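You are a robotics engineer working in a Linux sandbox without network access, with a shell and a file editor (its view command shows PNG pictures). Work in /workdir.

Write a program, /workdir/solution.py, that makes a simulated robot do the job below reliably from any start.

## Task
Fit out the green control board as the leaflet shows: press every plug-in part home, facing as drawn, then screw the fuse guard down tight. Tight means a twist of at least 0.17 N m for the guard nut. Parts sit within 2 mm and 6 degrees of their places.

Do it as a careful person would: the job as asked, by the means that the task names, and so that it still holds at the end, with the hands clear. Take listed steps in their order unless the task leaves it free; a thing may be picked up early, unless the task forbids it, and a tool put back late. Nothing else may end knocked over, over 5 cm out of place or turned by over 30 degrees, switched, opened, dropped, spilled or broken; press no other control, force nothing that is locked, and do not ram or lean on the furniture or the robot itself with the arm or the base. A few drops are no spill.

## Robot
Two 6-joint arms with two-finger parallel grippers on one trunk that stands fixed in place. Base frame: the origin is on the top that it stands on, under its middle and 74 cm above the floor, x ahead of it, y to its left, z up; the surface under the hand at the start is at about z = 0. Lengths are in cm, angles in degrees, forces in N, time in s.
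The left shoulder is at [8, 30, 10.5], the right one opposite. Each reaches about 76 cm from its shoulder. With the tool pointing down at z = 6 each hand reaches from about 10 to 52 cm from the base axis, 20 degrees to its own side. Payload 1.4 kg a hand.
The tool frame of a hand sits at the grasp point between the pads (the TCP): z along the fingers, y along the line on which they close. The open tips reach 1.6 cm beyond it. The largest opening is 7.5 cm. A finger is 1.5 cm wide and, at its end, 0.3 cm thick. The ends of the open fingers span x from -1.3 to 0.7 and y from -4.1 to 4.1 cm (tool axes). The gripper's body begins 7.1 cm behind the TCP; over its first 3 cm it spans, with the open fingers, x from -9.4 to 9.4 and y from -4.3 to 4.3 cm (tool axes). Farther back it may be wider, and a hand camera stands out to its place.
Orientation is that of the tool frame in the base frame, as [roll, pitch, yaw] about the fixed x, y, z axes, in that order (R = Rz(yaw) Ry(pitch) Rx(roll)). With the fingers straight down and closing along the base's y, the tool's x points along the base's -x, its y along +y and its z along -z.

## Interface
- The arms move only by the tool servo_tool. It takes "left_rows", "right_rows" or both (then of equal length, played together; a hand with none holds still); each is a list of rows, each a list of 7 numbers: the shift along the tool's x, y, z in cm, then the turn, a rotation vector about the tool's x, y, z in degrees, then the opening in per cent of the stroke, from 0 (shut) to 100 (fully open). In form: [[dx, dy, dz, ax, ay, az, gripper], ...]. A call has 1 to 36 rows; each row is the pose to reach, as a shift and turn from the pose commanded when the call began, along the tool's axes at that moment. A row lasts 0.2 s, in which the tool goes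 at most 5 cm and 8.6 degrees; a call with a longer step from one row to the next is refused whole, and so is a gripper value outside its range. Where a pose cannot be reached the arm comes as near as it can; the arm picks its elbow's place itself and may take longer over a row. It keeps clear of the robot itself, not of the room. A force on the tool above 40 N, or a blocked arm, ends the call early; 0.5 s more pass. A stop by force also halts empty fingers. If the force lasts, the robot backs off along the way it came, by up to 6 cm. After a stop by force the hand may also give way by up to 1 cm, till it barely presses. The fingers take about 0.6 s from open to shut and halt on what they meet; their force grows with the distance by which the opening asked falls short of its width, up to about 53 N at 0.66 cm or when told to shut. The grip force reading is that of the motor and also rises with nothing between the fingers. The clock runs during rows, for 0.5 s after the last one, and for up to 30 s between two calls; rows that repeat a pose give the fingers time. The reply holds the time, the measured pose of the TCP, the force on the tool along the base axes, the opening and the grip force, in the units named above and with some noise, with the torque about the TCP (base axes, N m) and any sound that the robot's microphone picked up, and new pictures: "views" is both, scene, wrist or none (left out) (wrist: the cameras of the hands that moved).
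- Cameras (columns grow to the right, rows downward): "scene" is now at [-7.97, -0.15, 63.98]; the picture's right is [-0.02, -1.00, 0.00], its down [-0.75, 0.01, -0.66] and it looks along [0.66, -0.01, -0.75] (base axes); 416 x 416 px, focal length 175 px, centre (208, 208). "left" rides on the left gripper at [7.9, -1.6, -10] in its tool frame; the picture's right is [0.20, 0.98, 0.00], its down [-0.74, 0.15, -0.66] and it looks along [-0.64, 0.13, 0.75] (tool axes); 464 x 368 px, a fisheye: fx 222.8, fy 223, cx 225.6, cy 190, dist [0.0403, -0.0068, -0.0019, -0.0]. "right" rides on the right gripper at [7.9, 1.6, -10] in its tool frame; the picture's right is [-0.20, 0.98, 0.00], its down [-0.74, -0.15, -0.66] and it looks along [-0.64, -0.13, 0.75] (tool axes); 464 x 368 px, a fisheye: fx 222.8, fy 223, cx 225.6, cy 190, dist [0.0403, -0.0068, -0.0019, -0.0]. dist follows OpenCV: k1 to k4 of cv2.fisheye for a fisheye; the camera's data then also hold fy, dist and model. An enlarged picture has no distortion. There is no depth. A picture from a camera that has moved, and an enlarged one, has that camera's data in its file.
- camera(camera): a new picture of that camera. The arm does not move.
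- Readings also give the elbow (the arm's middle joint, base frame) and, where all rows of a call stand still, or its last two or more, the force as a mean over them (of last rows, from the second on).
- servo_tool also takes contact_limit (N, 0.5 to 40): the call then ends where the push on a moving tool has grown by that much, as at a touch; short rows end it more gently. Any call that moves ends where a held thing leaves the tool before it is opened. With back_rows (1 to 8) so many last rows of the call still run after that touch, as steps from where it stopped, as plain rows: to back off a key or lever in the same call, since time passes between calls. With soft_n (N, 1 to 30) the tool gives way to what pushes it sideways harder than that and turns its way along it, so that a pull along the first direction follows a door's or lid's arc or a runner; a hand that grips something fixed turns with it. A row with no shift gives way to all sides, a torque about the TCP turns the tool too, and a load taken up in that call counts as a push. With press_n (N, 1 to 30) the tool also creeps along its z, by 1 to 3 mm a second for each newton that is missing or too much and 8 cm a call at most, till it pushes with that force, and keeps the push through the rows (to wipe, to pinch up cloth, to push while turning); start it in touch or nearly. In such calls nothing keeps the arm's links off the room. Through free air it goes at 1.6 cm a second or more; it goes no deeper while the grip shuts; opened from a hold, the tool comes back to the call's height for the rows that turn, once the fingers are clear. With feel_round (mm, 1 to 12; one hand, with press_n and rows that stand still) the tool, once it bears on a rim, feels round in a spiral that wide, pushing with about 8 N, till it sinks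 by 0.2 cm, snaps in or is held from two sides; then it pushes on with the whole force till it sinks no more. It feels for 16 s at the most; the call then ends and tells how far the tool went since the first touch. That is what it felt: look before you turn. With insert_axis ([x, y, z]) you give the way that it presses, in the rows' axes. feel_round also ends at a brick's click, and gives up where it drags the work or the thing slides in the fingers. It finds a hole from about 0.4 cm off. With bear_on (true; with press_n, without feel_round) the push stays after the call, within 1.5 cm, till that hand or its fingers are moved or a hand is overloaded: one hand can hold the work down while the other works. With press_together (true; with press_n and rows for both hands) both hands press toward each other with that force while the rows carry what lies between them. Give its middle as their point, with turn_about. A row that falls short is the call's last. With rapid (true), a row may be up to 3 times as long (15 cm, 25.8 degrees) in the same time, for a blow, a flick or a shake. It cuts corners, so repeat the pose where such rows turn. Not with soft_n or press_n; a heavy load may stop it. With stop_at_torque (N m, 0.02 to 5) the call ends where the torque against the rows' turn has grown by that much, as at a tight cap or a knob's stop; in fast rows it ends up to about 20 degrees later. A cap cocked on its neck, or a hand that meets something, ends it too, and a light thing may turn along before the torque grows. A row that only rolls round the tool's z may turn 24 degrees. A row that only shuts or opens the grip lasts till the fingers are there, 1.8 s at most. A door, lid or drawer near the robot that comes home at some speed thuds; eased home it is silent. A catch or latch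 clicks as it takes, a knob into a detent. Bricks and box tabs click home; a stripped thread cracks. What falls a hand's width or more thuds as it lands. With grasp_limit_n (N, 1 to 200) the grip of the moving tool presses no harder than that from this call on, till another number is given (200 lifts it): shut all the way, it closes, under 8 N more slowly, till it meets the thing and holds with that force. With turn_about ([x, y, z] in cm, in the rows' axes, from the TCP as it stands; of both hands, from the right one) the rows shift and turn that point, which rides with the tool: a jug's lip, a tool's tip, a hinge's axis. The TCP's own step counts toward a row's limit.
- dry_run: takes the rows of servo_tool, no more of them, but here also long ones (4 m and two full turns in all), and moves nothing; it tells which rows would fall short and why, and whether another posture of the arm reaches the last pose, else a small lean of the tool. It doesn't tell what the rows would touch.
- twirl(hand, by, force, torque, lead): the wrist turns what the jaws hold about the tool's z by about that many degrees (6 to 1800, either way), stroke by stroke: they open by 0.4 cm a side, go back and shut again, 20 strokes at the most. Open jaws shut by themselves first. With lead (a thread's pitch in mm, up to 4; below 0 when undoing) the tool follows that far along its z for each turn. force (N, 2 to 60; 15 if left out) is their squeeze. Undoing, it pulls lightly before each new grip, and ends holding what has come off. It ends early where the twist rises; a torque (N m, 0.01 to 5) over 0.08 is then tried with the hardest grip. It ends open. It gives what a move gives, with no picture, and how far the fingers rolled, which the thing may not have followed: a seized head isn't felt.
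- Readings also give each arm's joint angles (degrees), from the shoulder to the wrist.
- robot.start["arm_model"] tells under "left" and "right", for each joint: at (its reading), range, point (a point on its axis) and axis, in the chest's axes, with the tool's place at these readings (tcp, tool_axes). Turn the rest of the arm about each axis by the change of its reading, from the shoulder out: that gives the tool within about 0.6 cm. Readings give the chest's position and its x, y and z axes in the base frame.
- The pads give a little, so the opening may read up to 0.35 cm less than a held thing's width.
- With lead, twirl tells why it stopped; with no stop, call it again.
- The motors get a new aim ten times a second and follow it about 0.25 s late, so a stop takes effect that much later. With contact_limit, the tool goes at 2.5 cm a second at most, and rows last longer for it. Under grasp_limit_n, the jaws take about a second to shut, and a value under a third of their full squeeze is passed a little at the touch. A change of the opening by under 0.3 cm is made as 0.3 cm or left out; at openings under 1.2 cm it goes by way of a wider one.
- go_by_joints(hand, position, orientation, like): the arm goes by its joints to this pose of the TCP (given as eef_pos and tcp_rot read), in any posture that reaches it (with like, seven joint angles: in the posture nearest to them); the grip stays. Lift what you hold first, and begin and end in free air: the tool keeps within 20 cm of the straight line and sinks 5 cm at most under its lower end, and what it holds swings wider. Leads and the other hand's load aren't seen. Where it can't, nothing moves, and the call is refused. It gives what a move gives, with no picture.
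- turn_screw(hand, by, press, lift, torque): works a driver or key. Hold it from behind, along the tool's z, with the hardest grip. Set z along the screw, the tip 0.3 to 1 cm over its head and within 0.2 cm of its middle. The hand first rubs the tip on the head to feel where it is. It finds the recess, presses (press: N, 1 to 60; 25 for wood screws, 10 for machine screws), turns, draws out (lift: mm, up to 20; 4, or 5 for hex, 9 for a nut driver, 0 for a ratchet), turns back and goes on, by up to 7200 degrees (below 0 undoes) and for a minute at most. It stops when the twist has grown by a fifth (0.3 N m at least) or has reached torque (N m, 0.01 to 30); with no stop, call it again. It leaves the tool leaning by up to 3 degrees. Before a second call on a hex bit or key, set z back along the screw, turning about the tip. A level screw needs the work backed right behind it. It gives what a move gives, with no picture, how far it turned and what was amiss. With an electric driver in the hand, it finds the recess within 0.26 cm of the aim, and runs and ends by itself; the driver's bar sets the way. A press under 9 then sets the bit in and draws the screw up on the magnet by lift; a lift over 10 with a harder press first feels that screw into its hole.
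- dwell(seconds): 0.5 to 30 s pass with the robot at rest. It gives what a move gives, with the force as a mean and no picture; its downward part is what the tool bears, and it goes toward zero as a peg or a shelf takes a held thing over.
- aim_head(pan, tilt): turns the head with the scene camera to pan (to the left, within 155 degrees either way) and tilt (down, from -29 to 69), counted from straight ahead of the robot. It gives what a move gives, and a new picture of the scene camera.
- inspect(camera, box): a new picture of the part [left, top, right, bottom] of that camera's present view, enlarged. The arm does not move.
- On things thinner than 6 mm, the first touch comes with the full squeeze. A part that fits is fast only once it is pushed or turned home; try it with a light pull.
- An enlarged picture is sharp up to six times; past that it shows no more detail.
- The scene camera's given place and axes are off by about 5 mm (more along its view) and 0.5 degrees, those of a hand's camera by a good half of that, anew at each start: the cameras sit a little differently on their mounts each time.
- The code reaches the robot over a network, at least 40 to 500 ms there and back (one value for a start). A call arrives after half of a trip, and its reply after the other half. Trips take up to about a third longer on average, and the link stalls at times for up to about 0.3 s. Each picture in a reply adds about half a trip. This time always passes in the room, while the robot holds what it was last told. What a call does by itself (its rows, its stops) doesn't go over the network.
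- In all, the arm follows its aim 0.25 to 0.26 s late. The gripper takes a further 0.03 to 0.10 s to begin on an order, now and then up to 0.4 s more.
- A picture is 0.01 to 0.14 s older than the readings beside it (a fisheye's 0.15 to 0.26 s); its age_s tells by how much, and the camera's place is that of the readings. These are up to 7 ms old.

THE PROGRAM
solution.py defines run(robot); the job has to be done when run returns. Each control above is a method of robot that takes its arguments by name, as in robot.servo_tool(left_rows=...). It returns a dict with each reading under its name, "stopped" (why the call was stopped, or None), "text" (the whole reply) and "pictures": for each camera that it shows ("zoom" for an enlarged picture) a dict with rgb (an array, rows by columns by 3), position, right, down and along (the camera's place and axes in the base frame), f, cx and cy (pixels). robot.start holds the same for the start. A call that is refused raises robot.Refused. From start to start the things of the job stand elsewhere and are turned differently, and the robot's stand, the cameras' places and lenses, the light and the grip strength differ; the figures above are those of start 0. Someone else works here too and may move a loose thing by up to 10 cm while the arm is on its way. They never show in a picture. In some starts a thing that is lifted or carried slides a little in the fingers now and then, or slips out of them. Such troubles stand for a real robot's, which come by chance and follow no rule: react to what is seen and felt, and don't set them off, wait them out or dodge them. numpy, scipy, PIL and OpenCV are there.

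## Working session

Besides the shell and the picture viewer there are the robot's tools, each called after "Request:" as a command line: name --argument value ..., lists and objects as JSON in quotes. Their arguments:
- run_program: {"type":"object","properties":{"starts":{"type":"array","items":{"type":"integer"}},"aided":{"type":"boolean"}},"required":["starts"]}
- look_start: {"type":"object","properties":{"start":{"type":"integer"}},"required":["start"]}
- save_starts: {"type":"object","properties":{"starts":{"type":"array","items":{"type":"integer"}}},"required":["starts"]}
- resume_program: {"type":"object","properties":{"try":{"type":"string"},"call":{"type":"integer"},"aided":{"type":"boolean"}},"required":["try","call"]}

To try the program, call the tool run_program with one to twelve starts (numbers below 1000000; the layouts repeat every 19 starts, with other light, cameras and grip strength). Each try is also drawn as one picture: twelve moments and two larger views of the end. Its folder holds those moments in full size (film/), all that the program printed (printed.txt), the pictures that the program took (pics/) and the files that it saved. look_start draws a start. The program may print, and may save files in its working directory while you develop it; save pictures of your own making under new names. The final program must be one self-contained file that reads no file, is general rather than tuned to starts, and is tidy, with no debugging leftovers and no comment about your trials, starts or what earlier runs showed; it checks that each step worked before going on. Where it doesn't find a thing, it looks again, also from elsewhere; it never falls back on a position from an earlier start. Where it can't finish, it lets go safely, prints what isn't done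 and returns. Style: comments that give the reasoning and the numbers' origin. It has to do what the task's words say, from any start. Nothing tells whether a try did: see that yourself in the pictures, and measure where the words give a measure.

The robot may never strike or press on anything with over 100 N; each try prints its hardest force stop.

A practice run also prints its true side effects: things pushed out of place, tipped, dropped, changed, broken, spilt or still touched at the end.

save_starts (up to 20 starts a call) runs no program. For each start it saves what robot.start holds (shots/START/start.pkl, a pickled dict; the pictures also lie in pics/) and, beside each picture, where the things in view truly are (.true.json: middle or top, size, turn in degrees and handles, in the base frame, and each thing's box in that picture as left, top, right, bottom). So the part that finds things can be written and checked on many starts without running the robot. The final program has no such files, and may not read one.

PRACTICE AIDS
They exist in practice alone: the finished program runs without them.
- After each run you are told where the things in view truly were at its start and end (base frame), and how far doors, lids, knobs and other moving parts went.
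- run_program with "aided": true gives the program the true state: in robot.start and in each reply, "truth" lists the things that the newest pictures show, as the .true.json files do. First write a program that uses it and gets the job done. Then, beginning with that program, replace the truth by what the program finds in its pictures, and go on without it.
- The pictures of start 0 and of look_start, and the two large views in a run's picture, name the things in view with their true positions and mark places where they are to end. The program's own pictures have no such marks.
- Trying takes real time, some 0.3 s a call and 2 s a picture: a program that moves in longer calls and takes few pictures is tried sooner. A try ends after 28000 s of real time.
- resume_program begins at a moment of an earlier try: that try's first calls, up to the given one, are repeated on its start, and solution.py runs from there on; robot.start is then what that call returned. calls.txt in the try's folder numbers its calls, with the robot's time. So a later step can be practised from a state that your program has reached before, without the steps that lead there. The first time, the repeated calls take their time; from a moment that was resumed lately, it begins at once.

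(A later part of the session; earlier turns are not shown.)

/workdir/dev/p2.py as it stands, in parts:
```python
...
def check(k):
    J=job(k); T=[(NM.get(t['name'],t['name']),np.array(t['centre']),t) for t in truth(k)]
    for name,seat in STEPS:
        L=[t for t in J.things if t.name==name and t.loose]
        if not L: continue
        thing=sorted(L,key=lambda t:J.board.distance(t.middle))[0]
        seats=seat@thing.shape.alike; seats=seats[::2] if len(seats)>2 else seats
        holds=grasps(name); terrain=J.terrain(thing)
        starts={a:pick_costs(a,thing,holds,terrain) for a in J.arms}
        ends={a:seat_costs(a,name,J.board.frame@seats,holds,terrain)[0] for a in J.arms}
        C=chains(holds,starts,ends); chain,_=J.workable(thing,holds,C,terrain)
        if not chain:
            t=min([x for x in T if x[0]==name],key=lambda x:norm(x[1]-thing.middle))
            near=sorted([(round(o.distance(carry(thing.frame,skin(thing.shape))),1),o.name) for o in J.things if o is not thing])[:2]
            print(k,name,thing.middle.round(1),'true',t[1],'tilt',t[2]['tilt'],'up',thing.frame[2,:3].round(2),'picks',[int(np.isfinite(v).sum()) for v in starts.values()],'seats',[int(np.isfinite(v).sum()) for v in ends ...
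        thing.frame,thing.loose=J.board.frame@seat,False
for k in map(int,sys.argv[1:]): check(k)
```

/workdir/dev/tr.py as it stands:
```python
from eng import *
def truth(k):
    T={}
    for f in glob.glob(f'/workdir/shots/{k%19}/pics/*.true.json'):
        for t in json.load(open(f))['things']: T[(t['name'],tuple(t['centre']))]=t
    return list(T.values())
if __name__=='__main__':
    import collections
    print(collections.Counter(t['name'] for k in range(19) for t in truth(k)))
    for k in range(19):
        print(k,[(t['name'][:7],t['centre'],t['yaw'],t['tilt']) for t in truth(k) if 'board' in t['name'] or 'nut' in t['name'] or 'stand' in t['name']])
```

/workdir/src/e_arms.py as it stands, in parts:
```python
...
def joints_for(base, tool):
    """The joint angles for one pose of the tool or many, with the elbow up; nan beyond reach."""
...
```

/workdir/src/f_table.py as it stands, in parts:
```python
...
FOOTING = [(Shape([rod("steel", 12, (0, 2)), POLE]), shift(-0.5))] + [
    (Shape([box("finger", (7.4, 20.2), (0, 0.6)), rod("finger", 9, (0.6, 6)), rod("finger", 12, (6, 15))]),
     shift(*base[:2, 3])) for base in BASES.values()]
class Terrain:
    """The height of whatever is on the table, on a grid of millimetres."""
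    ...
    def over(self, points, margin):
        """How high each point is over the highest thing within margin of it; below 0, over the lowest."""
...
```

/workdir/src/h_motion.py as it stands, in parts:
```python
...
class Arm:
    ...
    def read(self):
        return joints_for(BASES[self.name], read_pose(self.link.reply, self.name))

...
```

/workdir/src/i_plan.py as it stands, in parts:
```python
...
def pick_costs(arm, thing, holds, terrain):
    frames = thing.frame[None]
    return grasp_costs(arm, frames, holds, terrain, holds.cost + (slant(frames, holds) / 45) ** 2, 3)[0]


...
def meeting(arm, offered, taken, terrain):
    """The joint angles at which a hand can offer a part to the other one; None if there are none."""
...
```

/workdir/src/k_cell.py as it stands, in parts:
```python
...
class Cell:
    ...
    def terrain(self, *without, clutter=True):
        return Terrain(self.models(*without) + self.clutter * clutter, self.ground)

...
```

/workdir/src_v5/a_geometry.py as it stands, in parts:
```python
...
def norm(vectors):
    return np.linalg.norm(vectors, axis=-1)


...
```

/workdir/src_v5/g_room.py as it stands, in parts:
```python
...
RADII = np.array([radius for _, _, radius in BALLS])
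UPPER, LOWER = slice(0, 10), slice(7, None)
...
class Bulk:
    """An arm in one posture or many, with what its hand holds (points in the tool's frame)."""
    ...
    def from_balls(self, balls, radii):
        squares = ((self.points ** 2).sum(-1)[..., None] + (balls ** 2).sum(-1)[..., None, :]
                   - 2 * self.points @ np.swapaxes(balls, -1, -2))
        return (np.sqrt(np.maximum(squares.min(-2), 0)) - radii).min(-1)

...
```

```bash
cd /workdir/dev; python - <<'EOF'
import re
s=open('p2.py').read()
s=s.replace("t=min([x for x in T if x[0]==name],key=lambda x:norm(x[1]-thing.middle))","t=min([x for x in T if x[0]==name],key=lambda x:norm(x[1]-thing.middle),default=(0,0,{'tilt':0}))")
s=s.replace("        thing.frame,thing.loose","""            why=[]
            for cost,ch in C[:40:5]:
                arm,f=ch[0]; B=Bulk(arm.base,arm.joints_for(thing.frame@holds.frame[f]),holds.wide[f])
                why.append('%.1f/%.1f/%s'%(B.from_balls(B.balls[UPPER],RADII[UPPER]),(terrain.over(B.balls[LOWER],5.0)-RADII[LOWER]).min(),''.join('+' if meeting(g,holds[a],holds[b],terrain) is not None else '-' for (g,a),(_,b) in zip(ch,ch[1:]))))
            bare=Terrain([t.model for t in J.things if t is not thing]+FOOTING); fixed=Terrain([t.model for t in J.things if not t.loose],J.ground)
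            print('     ',*why,'| no keepout',[int(np.isfinite(pick_costs(a,thing,holds,bare)).sum()) for a in J.arms],'no loose',[int(np.isfinite(pick_costs(a,thing,holds,fixed)).sum()) for a in J.arms],'empty',[int(np.isfinite(pick_costs(a,thing,holds,Terrain([]))).sum()) for a in J.arms],'keepout near',[J.ground.over(thing.middle*[1,1,0],m).round(0) for m in (1,3,6,9)],flush=True)
        thing.frame,thing.loose""")
open('p2.py','w').write(s)
EOF
(python p2.py 2 6 10 12 18 1 > ../tmp/o1.txt 2>&1 & python p2.py 3 5 7 9 13 15 17 > ../tmp/o2.txt 2>&1; wait); cat ../tmp/o1.txt ../tmp/o2.txt | sed 's/np.float[0-9]*//g'
```

```text
2 arming plug [ 15.4 -24.7   0.8] true [ 15.7 -24.9   0.7] tilt 90 up [0.04 1.   0.01] picks [0, 2] seats [19, 451] chains 19 [3, 3, 3] [((0.5), 'board'), ((7.5), 'relay')]
      1.3/-0.2/++ 1.3/-0.2/++ 1.0/-0.4/++ 1.0/-0.4/+- | no keepout [0, 2] no loose [0, 2] empty [26, 131] keepout near [(0.0), (0.0), (-15.0), (-15.0)]
6 relay [41.8 20.8  1.7] true [41.9 20.5  1.7] tilt 0 up [0.03 0.01 1.  ] picks [981, 0] seats [0, 804] chains 0 [] [((1.1), 'rack'), ((4.6), 'processor')]
      | no keepout [981, 0] no loose [1014, 0] empty [1118, 57] keepout near [(0.0), (0.0), (0.0), (0.0)]
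10 yellow fuse [60.6 44.   0.8] true 0 tilt 0 up [ 0.91 -0.07  0.41] picks [0, 0] seats [654, 0] chains 0 [] [((4.0), 'arming plug'), ((5.2), 'relay')]
      | no keepout [19, 0] no loose [0, 0] empty [19, 0] keepout near [(0.0), (-28.0), (-28.0), (-28.0)]
10 processor [52.  23.8  1.2] true [50.8 23.6  1.1] tilt 0 up [-0.05 -0.01  1.  ] picks [306, 0] seats [256, 22] chains 12 [1, 1] [((6.4), 'rack'), ((8.3), 'nut')]
      6.2/-5.0/ 6.3/-6.5/ 6.3/-6.5/ | no keepout [306, 0] no loose [306, 0] empty [306, 0] keepout near [(0.0), (0.0), (-7.0), (-18.0)]
10 guard [ 39.6 -12.9   2.3] true [ 38.8 -12.8   2.3] tilt 0 up [-0. -0.  1.] picks [0, 55] seats [260, 0] chains 0 [] [((-0.0), 'tray'), ((6.3), 'board')]
      | no keepout [0, 55] no loose [0, 55] empty [0, 106] keepout near [(0.0), (0.0), (0.0), (0.0)]
10 nut [50.  11.6  0.8] true [49.4 11.6  0.8] tilt 0 up [-0.02 -0.01  1.  ] picks [141, 3] seats [36, 0] chains 3 [1] [((8.0), 'board'), ((9.5), 'guard')]
      6.2/-1.8/ | no keepout [203, 3] no loose [141, 3] empty [259, 15] keepout near [(0.0), (0.0), (-1.0), (-11.0)]
12 green fuse [  9.8 -12.2   1. ] true [ 10.  -12.1   0.5] tilt 90 up [-0.94 -0.03 -0.33] picks [25, 32] seats [0, 644] chains 25 [2, 2, 2, 2] [((6.0), 'relay'), ((7.1), 'radio')]
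      6.9/0.2/+ 6.8/0.2/+ 6.8/0.2/+ 6.9/0.2/+ 6.9/0.2/+ | no keepout [25, 32] no loose [25, 32] empty [55, 142] keepout near [(0.0), (0.0), (0.0), (-7.0)]
12 orange fuse [ 22.6 -31.6   1.5] true [ 22.6 -31.2   1.4] tilt 105 up [ 0.85 -0.49 -0.21] picks [0, 0] seats [0, 652] chains 0 [] [((0.1), 'board'), ((2.7), 'nut')]
      | no keepout [0, 0] no loose [0, 0] empty [9, 49] keepout near [(0.0), (0.0), (0.0), (0.0)]
18 orange fuse [59.8 29.8  0.5] true [59.6 28.4  0.5] tilt 90 up [-1.   -0.02 -0.02] picks [0, 0] seats [384, 564] chains 0 [] [((8.5), 'processor'), ((11.6), 'rack')]
      | no keepout [0, 0] no loose [0, 0] empty [0, 0] keepout near [(0.0), (0.0), (0.0), (0.0)]
1 nut [ 16.3 -21.    0.8] true [ 16.4 -21.2   0.8] tilt 0 up [ 0.08 -0.    1.  ] picks [86, 251] seats [0, 36] chains 12 [1, 1] [((0.6), 'board'), ((3.3), 'arming plug')]
      3.2/-0.3/ 3.7/0.2/ 2.2/-0.1/ | no keepout [86, 251] no loose [86, 251] empty [193, 656] keepout near [(0.0), (0.0), (-15.0), (-15.0)]
3 driver [51.4 15.6  1.4] true [52.4 15.9  1.4] tilt 180 up [-0.06 -0.02 -1.  ] picks [0, 0] seats [174, 125] chains 0 [] [((3.3), 'radio'), ((5.4), 'rack')]
      | no keepout [155, 0] no loose [2, 0] empty [181, 7] keepout near [(0.0), (-4.0), (-15.0), (-26.0)]
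3 nut [ 41.6 -24.8   0.8] true [ 42.7 -24.6   0.8] tilt 0 up [0.04 0.   1.  ] picks [0, 153] seats [36, 0] chains 0 [] [((0.9), 'tray'), ((16.7), 'nut')]
      | no keepout [0, 153] no loose [0, 153] empty [0, 470] keepout near [(0.0), (0.0), (0.0), (0.0)]
5 yellow fuse [ 47.4 -12.3   0.6] true [ 48.3 -12.3   0.5] tilt 90 up [ 1.   -0.05 -0.04] picks [0, 25] seats [390, 548] chains 25 [2, 2, 2, 2] [((6.2), 'board'), ((6.2), 'relay')]
      7.0/-9.9/+ 7.0/-10.5/+ 6.1/-6.0/+ 6.1/-6.0/+ 7.0/-10.5/+ | no keepout [0, 60] no loose [0, 25] empty [1, 62] keepout near [(0.0), (0.0), (-4.0), (-16.0)]
7 driver [25.3 19.8  1.4] true [26.2 20.5  1.4] tilt 180 up [ 0.02  0.05 -1.  ] picks [0, 0] seats [200, 104] chains 0 [] [((-1.2), 'relay'), ((-0.1), 'board')]
      | no keepout [0, 0] no loose [185, 38] empty [362, 84] keepout near [(0.0), (0.0), (0.0), (0.0)]
7 driver [44.5 21.4  1.4] true [45.8 22.1  1.4] tilt 180 up [-0.04 -0.06 -1.  ] picks [26, 0] seats [194, 188] chains 25 [2, 2, 2, 2] [((1.1), 'rack'), ((8.7), 'board')]
      6.8/-7.0/+ 6.8/-6.6/+ 6.9/-7.3/+ 6.8/-7.0/+ 6.8/-6.6/+ | no keepout [297, 0] no loose [26, 0] empty [329, 0] keepout near [(0.0), (-4.0), (-15.0), (-27.0)]
9 nut [ 41.3 -16.6   0.8] true [ 40.8 -17.4   0.8] tilt 3 up [-0.01 -0.05  1.  ] picks [0, 219] seats [36, 0] chains 0 [] [((-0.0), 'board'), ((3.3), 'guard')]
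      | no keepout [0, 219] no loose [0, 219] empty [27, 458] keepout near [(0.0), (0.0), (0.0), (0.0)]
9 nut [ 19.6 -31.3   1.3] true [ 40.8 -17.4   0.8] tilt 3 up [ 0.54  0.26 -0.8 ] picks [0, 4] seats [0, 36] chains 3 [3] [((0.4), 'tray'), ((14.4), 'board')]
      -0.1/8.2/++ | no keepout [0, 4] no loose [0, 4] empty [8, 147] keepout near [(0.0), (0.0), (0.0), (-15.0)]
13 driver [18.1 23.   1.6] true [17.9 23.7  1.4] tilt 180 up [ 0.01 -0.35 -0.93] picks [0, 0] seats [117, 113] chains 0 [] [((0.1), 'driver'), ((3.7), 'arming plug')]
      | no keepout [0, 0] no loose [31, 0] empty [364, 118] keepout near [(0.0), (0.0), (0.0), (-15.0)]
15 relay [15.8 27.9  1.7] true [16.3 27.4  1.7] tilt 0 up [ 0.01 -0.    1.  ] picks [68, 0] seats [10, 834] chains 25 [3, 3, 3, 3] [((0.7), 'rack'), ((6.1), 'processor')]
      -2.4/6.2/++ -2.8/6.5/++ -2.4/6.2/++ -2.3/6.5/++ -2.1/6.3/++ | no keepout [68, 0] no loose [83, 0] empty [940, 77] keepout near [(0.0), (0.0), (-15.0), (-15.0)]
15 arming plug [ 33.9 -20.9   2.5] true [ 34.9 -21.3   2.1] tilt 90 up [-0.2   0.98  0.03] picks [0, 0] seats [49, 496] chains 0 [] [((0.0), 'board'), ((0.2), 'blue fuse')]
      | no keepout [0, 0] no loose [0, 0] empty [101, 653] keepout near [(0.0), (0.0), (0.0), (0.0)]
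17 blue fuse [34.7  5.1  2.5] true [34.4  5.3  2.5] tilt 75 up [-0.91  0.33  0.25] picks [0, 0] seats [388, 552] chains 0 [] [((-0.2), 'yellow fuse'), ((-0.0), 'board')]
      | no keepout [0, 0] no loose [0, 0] empty [1, 169] keepout near [(0.0), (0.0), (0.0), (0.0)]
17 driver [24.9 37.4  2.5] true [25.1 40.2  1.2] tilt 118 up [-0.56  0.8   0.2 ] picks [262, 0] seats [116, 102] chains 25 [2, 2, 2, 2] [((0.0), 'rack'), ((0.7), 'driver')]
      4.0/-5.6/+ 3.9/-5.4/+ 3.0/-4.4/+ 3.0/-3.8/+ 3.0/-4.4/- | no keepout [262, 0] no loose [262, 0] empty [324, 1] keepout near [(0.0), (0.0), (0.0), (0.0)]
```

View /workdir/tmp/sv10.png

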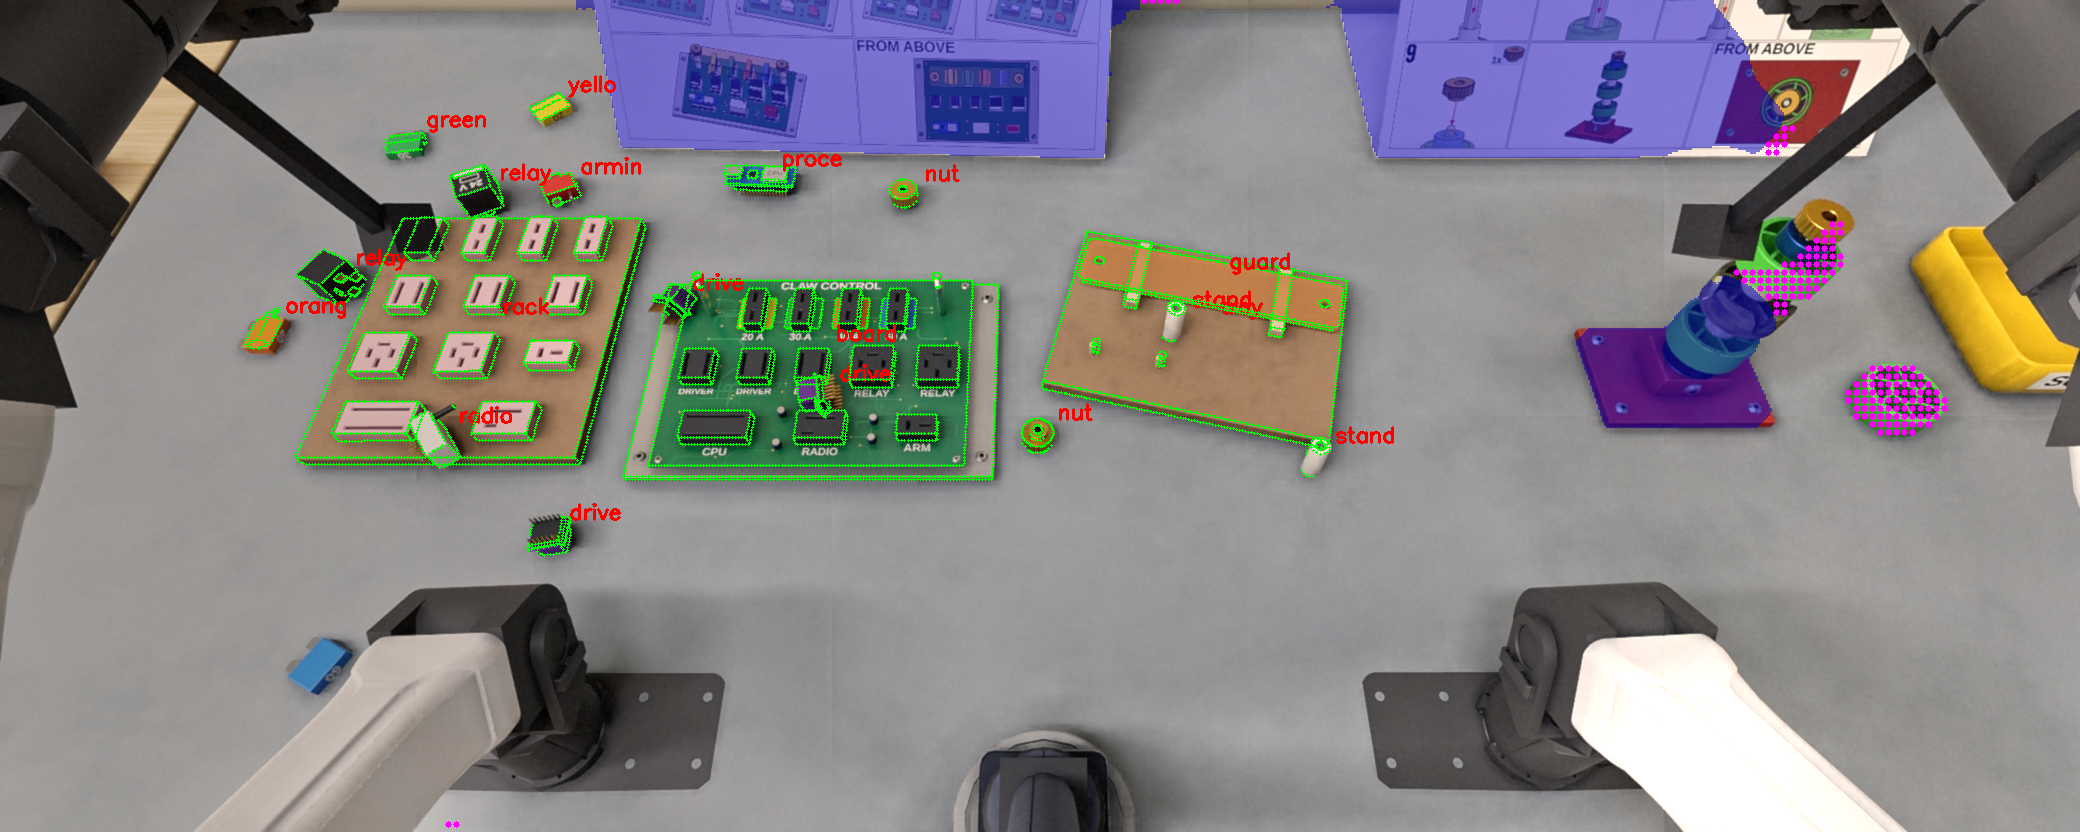

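View /workdir/tmp/sv12.png

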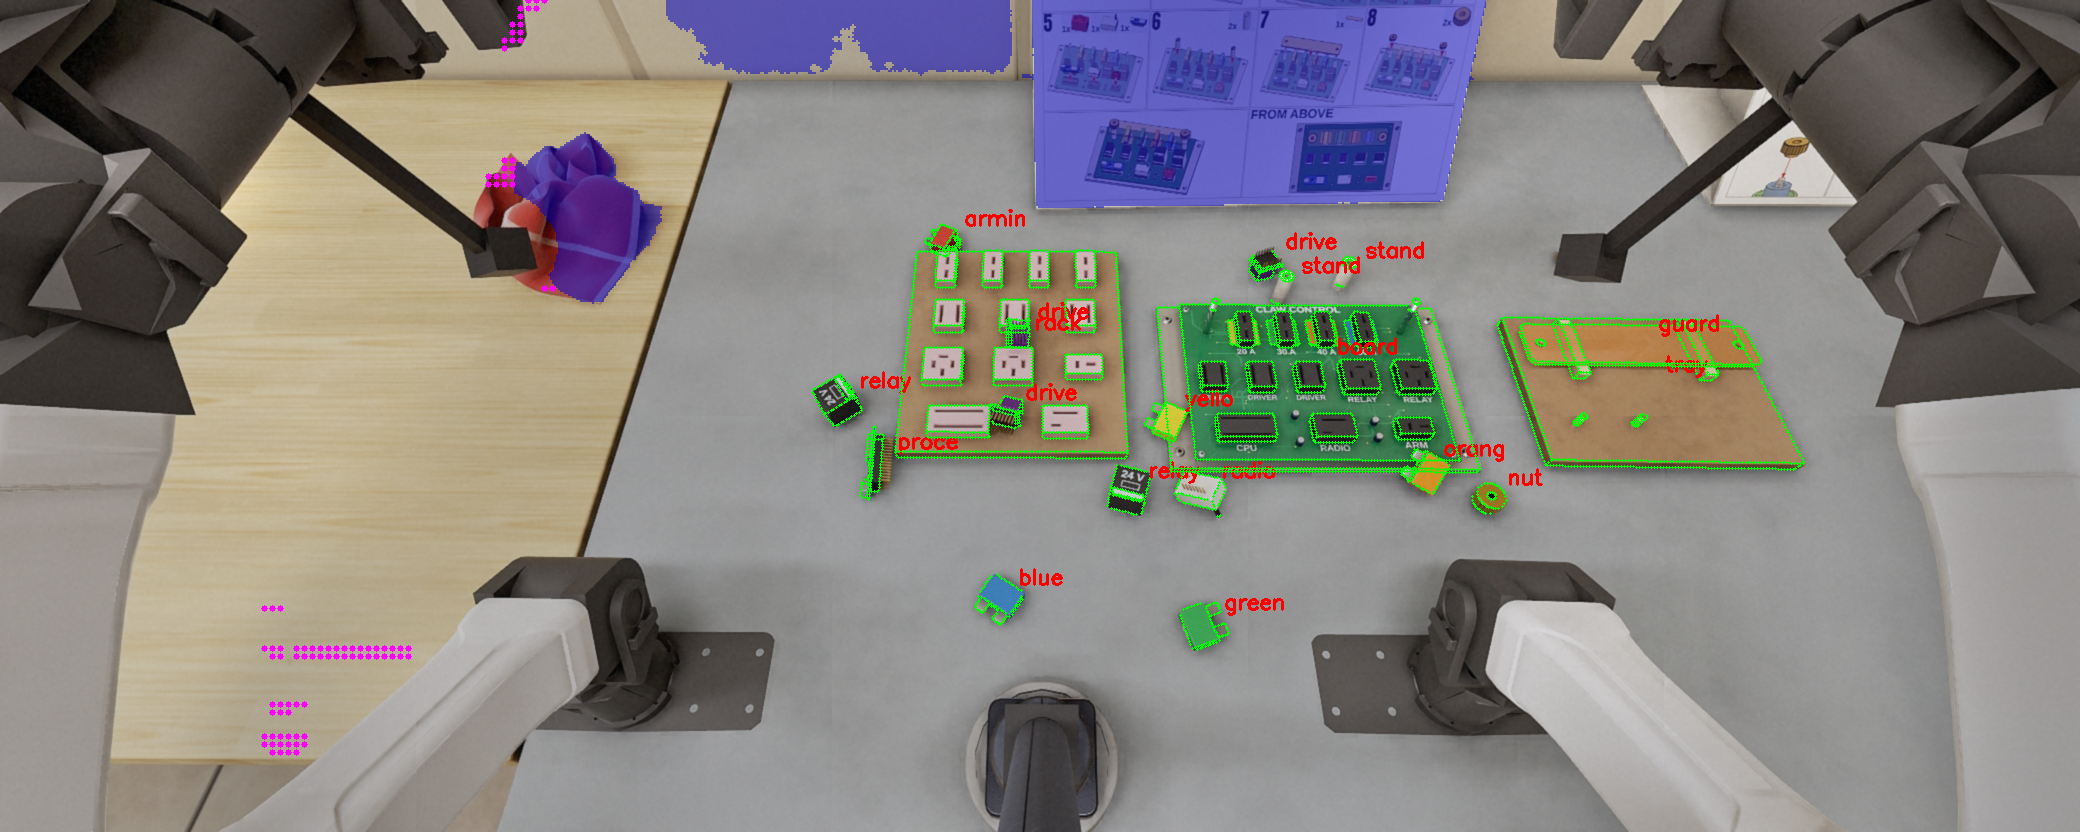

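```bash
cd /workdir; cat src/d_vision.py; cat dev/h1.py
```

```text
# ----------------------------------------------------------------------------------------------
# Fitting shapes to pictures
# ----------------------------------------------------------------------------------------------

class View:
    """An enlarged (pinhole) picture, the pose of its camera and the colour of the mat in it."""

    def __init__(self, picture, camera, grey, mat="mat"):
        self.picture, self.camera, self.f, self.mat = picture, camera, picture["f"], STUFF_INDEX[mat]
        self.close = mat == "mat"
        self.centre = np.array([picture["cx"], picture["cy"]]) - 0.5
        self.rgb = cv2.GaussianBlur(picture["rgb"].astype(np.float32), (0, 0), 0.7) / np.float32(grey)
        self.size = np.array(self.rgb.shape[1::-1])
        # The root evens out the contrast of edges between dark and between bright things.
        self.tone = np.sqrt(self.rgb + 0.03)

    @property
    def eye(self):
        return self.camera[:3, 3]

    def project(self, points):
        local = (points - self.eye) @ self.camera[:3, :3]
        return self.f * local[..., :2] / np.maximum(local[..., 2:], 0.5) + self.centre

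    def rays(self, pixels):
        flat = (np.asarray(pixels, float) - self.centre) / self.f
        return unit(np.concatenate([flat, np.ones_like(flat[..., :1])], -1)) @ self.camera[:3, :3].T

    def inside(self, pixels, margin=0):
        return ((pixels >= margin) & (pixels <= self.size - 1 - margin)).all(-1)

    def scale(self, point):
        """Pixels per cm at a point."""
        return self.f / max((point - self.eye) @ self.camera[:3, 2], 1.0)

    def on_level(self, pixels, height=0.0):
        """Where the rays of these pixels meet a level plane."""
        rays = self.rays(pixels)
        return self.eye + rays * (height - self.eye[2]) / np.minimum(rays[..., 2:], -0.01)

    def cast(self, pixels, things):
        """For each pixel: distance, thing, face and stuff of what it shows (-1 for none)."""
        rays = self.rays(pixels)
        distance = np.full(len(rays), np.inf)
        which, face, stuff = np.full((3, len(rays)), -1)
        for i, (shape, frame) in enumerate(things):
            d, f = shape.cast(carry(inverse(frame), self.eye), rays @ frame[:3, :3])
            nearer = d < distance
            distance[nearer], which[nearer], face[nearer] = d[nearer], i, f[nearer]
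            stuff[nearer] = shape.stuff[f[nearer]]
        return distance, which, face, stuff


def sample(image, pixels):
    """The image at these points, between its pixels."""
    pixels = pixels.astype(np.float32)
    flat = pixels.reshape(len(pixels), -1, 2)
    out = cv2.remap(image, flat[..., 0], flat[..., 1], cv2.INTER_LINEAR, borderMode=cv2.BORDER_REPLICATE)
    return out.reshape(pixels.shape[:-1] + image.shape[2:])


class Outline:
    """Points on those edges of a shape that a view shows, with the stuff to either side."""

    def __init__(self, view, shape, frame, others=(), spacing=7.0):
        self.view = view
        eye = carry(inverse(frame), view.eye)
        front = shape.planes[:, :3] @ eye + shape.planes[:, 3] > 0
        edges = shape.edges[front[shape.edges[:, 2:]].any(1)]
        normals = shape.planes[edges[:, 2:], :3]
        rim = ~front[edges[:, 2:]].all(1)
        # The facets of a cylinder meet at a small angle and show only as its outline.
        keep = rim | ((normals[:, 0] * normals[:, 1]).sum(1) < 0.8)
        edges, normals, rim = edges[keep], normals[keep], rim[keep]
        ends = view.project(carry(frame, shape.corners[edges[:, :2]]))
        count = np.minimum(norm(ends[:, 1] - ends[:, 0]) / spacing + 0.6, 150).astype(int)
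        which = np.repeat(np.arange(len(edges)), count)
        along = (np.arange(len(which)) - np.repeat(np.cumsum(count) - count, count) + 0.5) / count[which]
        edges, normals, rim = edges[which], normals[which], rim[which]
        start, run = shape.corners[edges[:, 0]], shape.corners[edges[:, 1]] - shape.corners[edges[:, 0]]
        points, radius = start + along[:, None] * run, shape.radius[edges[:, 2]]
        pixels = view.project(carry(frame, points))
        keep = view.inside(pixels, 4) & (np.minimum(along, 1 - along) * norm(run) >= radius)
        keep &= (carry(frame, points) - view.eye) @ view.camera[:3, 2] > 2
        edges, normals, rim, points, radius, pixels, run, along = (
            a[keep] for a in (edges, normals, rim, points, radius, pixels, run, along))
        tangent = unit(view.project(carry(frame, points + 0.01 * unit(run))) - pixels)
        across = tangent[:, ::-1] * [1, -1]
        # What lies a little to each side tells whether the edge shows, and between which stuffs.
        sides = np.concatenate([pixels - 1.3 * across, pixels + 1.3 * across])
        distance, thing, face, stuff = (a.reshape(2, -1) for a in view.cast(sides, [(shape, frame), *others]))
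        face = np.where(thing == 0, face, -1)
        own = (face == edges[:, 2]) | (face == edges[:, 3])
        own |= (thing == 0) & (np.abs(distance - norm(points - eye)) < 0.12)
        hidden = (distance < norm(points - eye) - 0.4) & ~own
        alike = (thing == 0).all(0) & (stuff[0] == stuff[1])
        flush = alike & ((shape.planes[face[0], :3] * shape.planes[face[1], :3]).sum(1) > 0.8)
        keep = own.any(0) & ~hidden.any(0) & ~flush & ~PATCHY[shape.stuff[edges[:, 2]]]
        # A rounded edge shows inside the sharp one: where the ray grazes it, or halfway round.
        outward = normals.sum(1)
        graze = unit(np.cross(run, points - eye))
        graze *= np.sign((graze * outward).sum(1))[:, None]
        self.inset = (radius[:, None] * (np.where(rim[:, None], graze, unit(outward)) - outward))[keep]
        self.points, self.across = points[keep] + self.inset, across[keep]
        self.stuff = np.where(PATCHY[stuff], -1, stuff)[:, keep]
        self.edges, self.along, self.run = edges[keep], along[keep], unit(run[keep])
        self.weight = np.where(stuff[0] == stuff[1], np.where(radius > 0, 0.25, 0.4), 1.0)[keep]
        self.weight[(PATCHY[stuff] & (stuff >= 0)).any(0)[keep]] *= 0.3

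    def seek(self, frame, reach, vote=False):
        """Search across each edge, this many pixels to either side, for the likeliest step in colour.

        With vote, the steps first agree on one shift of the whole outline, which keeps an edge from
        settling on a gleam or shadow that happens to be near.
        """
        view = self.view
        pixels = view.project(carry(frame, self.points))
        steps = np.arange(-int(reach) - 4, int(reach) + 5)
        line = pixels[:, None] + steps[:, None] * self.across[:, None]
        aside = 1.5 * self.across[:, None, ::-1] * [1, -1]
        tone = (sample(view.tone, line - aside) + sample(view.tone, line) + sample(view.tone, line + aside)) / 3
        step = norm(tone[:, 2:] - tone[:, :-2])
        left, step, right = step[:, 2:-4], step[:, 3:-3], step[:, 4:-2]
        tints = tint(np.maximum(tone ** 2 - 0.03, 0))
        fit = 0
        for side, (near, far) in enumerate([(slice(1, -7), slice(7, -1)), (slice(7, -1), slice(1, -7))]):
            known = self.stuff[side] >= 0
            like = np.maximum(likeness(tints, self.stuff[side][:, None], view.close), -3)
            # Where nothing is known behind an outline, the stuff should at least end there.
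            ends = (self.stuff[1 - side] < 0)[:, None] * -0.4 * (like[:, far] + 3)
            fit = fit + known[:, None] * (like[:, near] + ends)
        steps = steps[4:-4]
        peak = (step >= left) & (step >= right) & (step >= 0.014) & view.inside(line[:, 4:-4], 2)
        trust = peak * np.minimum(step / 0.05, 1) * np.exp(0.6 * fit)
        away = steps / reach
        if vote:
            votes = cv2.dilate(np.float32(trust * np.sqrt(np.minimum(step, 0.25))), np.ones((1, 2 * int(reach / 8) + 1)))
            shifts = grid(17, int(reach) / 8).reshape(-1, 2)
            shifts = shifts[norm(shifts) <= int(reach)]
            columns = np.rint(self.across @ shifts.T).astype(int) + int(reach)
            tally = self.weight @ np.take_along_axis(cv2.blur(votes, (2 * int(reach / 12) + 1, 1)), columns, 1)
            agreed = shifts[(tally * (1 - 0.15 * (norm(shifts) / reach) ** 2)).argmax()]
            away = 2 * (steps - (self.across @ agreed)[:, None]) / reach
        score = np.where(peak, np.log(np.minimum(step, 0.25) + 0.01) + fit - 1.5 * away ** 2, -np.inf)
        best = np.arange(len(score)), score.argmax(1)
        bend = left[best] - 2 * step[best] + right[best]
        offset = steps[best[1]] + np.clip(0.5 * (left[best] - right[best]) / np.minimum(bend, -1e-6), -0.5, 0.5)
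        self.found = pixels + offset[:, None] * self.across
        self.trust = trust[best]

    def misses(self, frame):
        return ((self.found - self.view.project(carry(frame, self.points))) * self.across).sum(1)

    def borne(self, frame):
        """From 0 to 1: how well the picture bears each point out."""
        return np.minimum(2 * self.trust, 1) * np.exp(-(self.misses(frame) / 2.0) ** 2)

    def slopes(self, frame, pivot):
        """How each point moves across its edge for a shift (cm) and a turn (degrees) about the pivot."""
        view, points = self.view, carry(frame, self.points)
        local = (points - view.eye) @ view.camera[:3, :3]
        deep = -(self.across * local[:, :2]).sum(1) / local[:, 2]
        pull = np.column_stack([self.across, deep]) * (view.f / local[:, 2:]) @ view.camera[:3, :3].T
        return np.hstack([pull, np.radians(np.cross(points - pivot, pull))])


class Fit:
    """The pose of a shape that best explains the edges in some views.

    The search starts reach (cm) wide and narrows to about a pixel. The guess also acts as a prior,
    with these spreads (cm, degrees) along the given axes. With slack (cm), each view may see the
    shape that much shifted, as the arm's place is known no better. support is the share of the
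    shape's edges that the views bear out.
    """

    def __init__(self, views, shape, guess, others=(), reach=0.3, spread=(1, 1, 1, 15, 15, 15), axes=None,
                 pivot=None, slack=1e-4, spacing=7.0):
        frame, nudges = guess, np.zeros((len(views), 3))
        pivot = shape.middle if pivot is None else carry(inverse(guess), pivot)
        whiten = np.kron(np.eye(2), (np.eye(3) if axes is None else axes).T) / np.array(spread, float)[:, None]
        normal = prior = block_diag(whiten.T @ whiten, np.eye(nudges.size) / slack ** 2)
        widest = [max(reach * view.scale(carry(guess, pivot)), 3) for view in views]
        stages = 2 + int(np.log(max(widest) / 2.5) / np.log(1.8) + 0.3)
        for stage, reaches in enumerate(np.geomspace(widest, np.full(len(views), 2.5), stages)):
            outlines = [Outline(v, shape, shift(*n) @ frame, others, spacing) for v, n in zip(views, nudges)]
            seen = [(i, outline) for i, outline in enumerate(outlines) if len(outline.points)]
            for i, outline in seen:
                outline.seek(shift(*nudges[i]) @ frame, reaches[i], stage == 0 and reaches[i] > 5)
            for narrowing in (0.6, 0.4, 0.28):
                point = carry(frame, pivot)
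                drift = np.r_[point - carry(guess, pivot), spin_of(frame[:3, :3] @ guess[:3, :3].T), nudges.ravel()]
                normal, pull = prior.copy(), -prior @ drift
                for i, outline in seen:
                    miss, width = outline.misses(shift(*nudges[i]) @ frame), narrowing * reaches[i]
                    slopes = outline.slopes(frame, point)
                    slopes = np.hstack([slopes, np.kron(np.eye(len(views))[i], slopes[:, :3])])
                    # Neighbours on an edge err alike, so each counts as if it were good to 1.5 pixels only.
                    w = outline.weight * outline.trust / (1 + (miss / width) ** 2) ** 2 / max(1.5, 0.4 * width) ** 2
                    normal += slopes.T * w @ slopes
                    pull += slopes.T @ (w * miss)
                step = np.linalg.solve(normal, pull)
                frame = shift(*step[:3]) @ turned_about(frame, spin(step[3:6]), point)
                nudges += step[6:].reshape(-1, 3)
        self.views, self.shape, self.others = views, shape, others
        self.frame, self.frames = frame, [shift(*nudge) @ frame for nudge in nudges]
        self.pivot, self.covariance = carry(frame, pivot), np.linalg.inv(normal)[:6, :6]
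        self.count = sum(outline.weight @ outline.borne(self.frames[i]) for i, outline in seen)
        self.support = self.count / (sum(outline.weight.sum() for _, outline in seen) + 3)

    @cached_property
    def merit(self):
        """What speaks for the pose, in square cm a view: colours and edges that show, less those that don't."""
        total = 0.0
        for view, frame in zip(self.views, self.frames):
            middle = carry(frame, self.shape.middle)
            axes = swing(view.camera[:3, 2], middle - view.eye) @ view.camera[:3, :2]
            pixels = view.project(middle + grid(int(self.shape.reach / 0.04), 0.08).reshape(-1, 2) @ axes.T)
            distance, _, _, stuff = view.cast(pixels, [(self.shape, frame)])
            pixels, distance, stuff = (a[(stuff >= 0) & view.inside(pixels, 2)] for a in (pixels, distance, stuff))
            beyond, _, _, behind = view.cast(pixels, self.others)
            shown = distance < beyond + 0.3
            if shown.any():
                colours = sample(view.rgb, pixels[shown])
                total += 0.08 ** 2 * evidence(view, colours, [stuff[shown]], behind[shown]).sum()
            outline = Outline(view, self.shape, frame, self.others, 0.08 * view.scale(middle))
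            if len(outline.points):
                outline.seek(frame, 3)
                total += 0.08 * 0.3 * outline.weight @ (outline.borne(frame) - 0.3)
        return total / len(self.views)


def grid(count, step):
    """A square of points about 0, as rows by columns by (x, y)."""
    line = (np.arange(count) - (count - 1) / 2) * step
    return np.stack(np.meshgrid(line, line), -1)


def edge_field(image, contrast):
    """Each edge as (cos, sin) of twice its direction, so that crossing edges cancel."""
    gx, gy = (cv2.Sobel(image, cv2.CV_32F, *d, scale=1 / 8) for d in ((1, 0), (0, 1)))
    strength = (gx * gx + gy * gy).sum(-1, keepdims=True)
    return np.stack([(gx * gx - gy * gy).sum(-1), 2 * (gx * gy).sum(-1)], -1) / (strength + contrast ** 2)


class Gallery:
    """Coarse pictures of a shape from all round, to find its pose where nothing is known of it."""

    CELL, FINE, SIDES, ROLLS = 0.2, 3, 200, 24

    def __init__(self, shape):
        self.shape, self.stuffs = shape, np.unique(shape.stuff)
        self.cells = int(2 * shape.reach / self.CELL) + 1
        k = np.arange(self.SIDES) + 0.5
        height, around = 1 - 2 * k / self.SIDES, k * np.pi * (3 - np.sqrt(5))
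        flat = np.sqrt(1 - height ** 2)
        self.cameras = [swing(Z, d) for d in np.c_[flat * np.cos(around), flat * np.sin(around), height]]
        size = self.cells * self.FINE
        rays = unit(np.dstack([grid(size, self.CELL / self.FINE), np.full((size, size), 18.0)]).reshape(-1, 3))
        pictures = []
        for camera in self.cameras:
            face = shape.cast(shape.middle - 18.0 * camera[:, 2], rays @ camera.T)[1].reshape(size, size)
            cover = ((shape.stuff[face][..., None] == self.stuffs) & (face >= 0)[..., None]).astype(np.float32)
            sharp = cover[..., ~PATCHY[self.stuffs]]
            shading = (0.15 * shape.planes[face, :3] * sharp.sum(-1, keepdims=True)).astype(np.float32)
            edges = edge_field(cv2.GaussianBlur(np.dstack([sharp, shading]), (0, 0), 0.8), 0.12)
            pictures.append(self.shrunk(np.dstack([cover, edges])).ravel())
        self.pictures = np.array(pictures)

    def shrunk(self, image):
        size = len(image) // self.FINE
        return image.reshape(size, self.FINE, size, self.FINE, -1).mean((1, 3))

    def guesses(self, view, place, span, others, count):
        """The best few distinct poses, with the shape's middle within span of a place."""
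        camera = swing(view.camera[:3, 2], place - view.eye) @ view.camera[:3, :3]
        stride, steps = 1, int(span / self.CELL)
        if steps > 5:
            stride, steps = 2, steps // 2
        size = (self.cells + 2 * steps * stride) * self.FINE
        pitch, wide = self.CELL / self.FINE, int(size * 1.42) // 2 * 2
        pixels = view.project(place + grid(wide, pitch) @ camera[:, :2].T)
        blur = max(0.4 * pitch * view.scale(place), 0.1)
        rgb = sample(cv2.GaussianBlur(view.rgb, (0, 0), blur), pixels)
        distance, _, _, behind = (np.kron(a.reshape(wide // 2, -1), np.ones((2, 2), int))
                                  for a in view.cast(pixels[::2, ::2].reshape(-1, 2), others))
        hidden = distance < norm(place - view.eye) - 1.2
        clear = view.inside(pixels, 2) & (cv2.dilate(hidden.astype(np.uint8), np.ones((5, 5))) == 0)
        # An edge counts three times as much as a cell of the right colour.
        edges = 3 * edge_field(np.sqrt(rgb + 0.03), 0.025)
        field = np.dstack([*evidence(view, rgb, self.stuffs, behind), edges]) * clear[..., None]
        field = [np.ascontiguousarray(f, np.float32) for f in np.moveaxis(field, -1, 0)]
        found = []
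        for roll in np.arange(self.ROLLS) * 360 / self.ROLLS:
            points = grid(size, 1) @ spin(roll * Z)[:2, :2].T + (wide - 1) / 2
            turned = self.shrunk(np.dstack([sample(f, points) for f in field]))
            turned[..., -2:] = turned[..., -2:] @ spin(2 * roll * Z)[:2, :2]
            windows = sliding_window_view(turned, (self.cells, self.cells), (0, 1))[::stride, ::stride]
            scores = self.pictures @ np.moveaxis(windows, 2, -1).reshape(-1, self.pictures.shape[1]).T
            offsets = grid(2 * steps + 1, stride * self.CELL).reshape(-1, 2)[scores.argmax(1)]
            found += [(score, side, roll, offset) for side, (score, offset) in enumerate(zip(scores.max(1), offsets))]
        frames = []
        for _, side, roll, offset in sorted(found, key=lambda f: -f[0])[:40 * count]:
            rolled = camera @ spin(roll * Z)
            frame = pose(rolled @ self.cameras[side].T, place + rolled[:, :2] @ offset) @ shift(*-self.shape.middle)
            if all(self.shape.differ(frame, other) > 24 for other in frames):
                frames.append(frame)
                if len(frames) == count:
                    break
        return frames


@lru_cache(None)
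def gallery(shape):
    return Gallery(shape)


def grounded(shape, frame, eye, terrain):
    """The pose that looks the same from the eye, with the shape resting on the terrain."""
    shifts = np.outer(np.arange(-3, 3.01, 0.1), unit(carry(frame, shape.middle) - eye))
    over = terrain.over(carry(frame, skin(shape)) + shifts[:, None], -0.2).min(1)
    return shift(*shifts[np.argmax(over <= 0)]) @ frame if over[0] > 0 >= over[-1] else frame


def recognise(views, shape, place, span, others, seeds=(), count=8, slack=1e-4, depth=1.5, terrain=None):
    """The best fit of a shape whose middle lies within span of a place, however it is turned.

    A gallery tells nothing of distance, so a thing that lies on a terrain is tried there.
    """
    guesses = list(seeds)
    for view in views:
        frames = gallery(shape).guesses(view, place, span, others, count)
        if terrain:
            frames = [grounded(shape, frame, view.eye, terrain) for frame in frames] + frames[:2 * len(views) - 2]
        guesses += frames
    fits = [Fit(views, shape, guess, others, 0.3 if len(views) == 1 else 0.5, (1.5, 1.5, depth, 20, 20, 20),
                swing(Z, place - views[0].eye), slack=slack, spacing=max(0.15 * views[0].scale(place), 2.5))
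            for guess in guesses]
    return max(fits, key=lambda fit: fit.merit)


def find_flat(view, shape, stuffs, others, around=(35, 0), span=(40, 80), yaws=range(0, 360, 5)):
    """The pose of a big thing that lies flat, by laying its top view over that of the table."""
    cell, cells = 0.4, int(2 * shape.reach / 0.4) + 8
    height = shape.solids[0].corners[:, 2].max()
    spots = grid(cells, cell).reshape(-1, 2)
    face = shape.cast(200 * Z, unit(np.c_[spots, np.full(len(spots), height - 200)]))[1].reshape(cells, cells)
    # Round the thing its main stuff has to end, or any large patch of that colour would do.
    rim = (cv2.dilate((face >= 0).astype(np.uint8), np.ones((9, 9))) > 0) & (face < 0)
    tops = [((shape.stuff[face] == STUFF_INDEX[group[0]]) & (face >= 0)).astype(np.float32) for group in stuffs]
    tops[0] -= rim
    axes = [np.arange(a - s - cells * cell / 2, a + s + cells * cell / 2, cell) for a, s in zip(around, span)]
    points = np.stack(np.meshgrid(*axes, [height]), -1)[:, :, 0]
    pixels = view.project(points)
    shown = view.inside(pixels) & (view.cast(pixels.reshape(-1, 2), others)[1] < 0).reshape(pixels.shape[:2])
    tints = tint(sample(view.rgb, pixels))
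    maps = [np.float32(shown * (np.exp(np.max([likeness(tints, STUFF_INDEX[s]) for s in group], 0)) - 0.4))
            for group in stuffs]
    best = -np.inf, None
    for yaw in yaws:
        spots = grid(cells, 1) @ spin(yaw * Z)[:2, :2] + (cells - 1) / 2
        scores = sum(cv2.matchTemplate(seen, sample(top, spots), cv2.TM_CCORR) for seen, top in zip(maps, tops))
        if scores.max() > best[0]:
            row, column = np.unravel_index(scores.argmax(), scores.shape)
            best = scores.max(), pose(spin(yaw * Z), (*points[row, column, :2] + (cells - 1) * cell / 2, 0))
    return best[1]
from show import *
def joined(*models):
    return Shape([Solid(carry(f,s.corners),s.stuff,s.radius) for sh,f in models for s in sh.solids])
ims=[]
for run in sys.argv[1:]:
  for f in sorted(glob.glob(rundir(run)+'/d/*follow*')):
    d=load(f); fing=[(s,fr) for s,fr in d['others'] if len(s.solids)==12 and s.solids[0].stuff=='finger']
    if len(fing)!=2: continue
    v=d['views'][0]; mid=carry(d['guess'],d['shape'].middle)
    own=min(fing,key=lambda m:norm(m[1][:3,3]-v.picture['tool'][:3,3])); oth=[m for m in fing if m is not own][0]
    if norm(oth[1][:3,3]-mid)>5 or norm(own[1][:3,3]-mid)<2.0 and norm(own[1][:3,3]-mid)<norm(oth[1][:3,3]-mid): continue
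    t=time.time(); S=joined((d['shape'],np.eye(4)),(oth[0],inverse(d['guess'])@oth[1]))
    fits=[Fit([v],S,shift(*v.camera[:3,:2]@o)@d['guess'],[own],.6,(.7,.7,.7,2,2,2),pivot=mid) for o in grid(3,.7).reshape(-1,2)]
    b=max(fits,key=lambda f:f.count); b=Fit([v],S,b.frame,[own],.25,(.7,.7,.7,2,2,2),pivot=mid)
    R=v.camera[:3,:3]
    print(run[-2:],os.path.basename(f)[1:22].ljust(22),'old',((carry(d['frame'],d['shape'].middle)-mid)@R).round(2),'new',((carry(b.frame,d['shape'].middle)-mid)@R).round(2),(spin_of(b.frame@inverse(d['guess']))@R).round(1),'sup %.2f'%b.support,'sd',np.sqrt(np.diag(R.T@b.covariance[:3,:3]@R)).round(2),'%.1f'%(time.time()-t))
    ims.append(draw(v,S,b.frame,[own]))
mont(ims[:24],'/workdir/tmp/a.png',6,.62)
```

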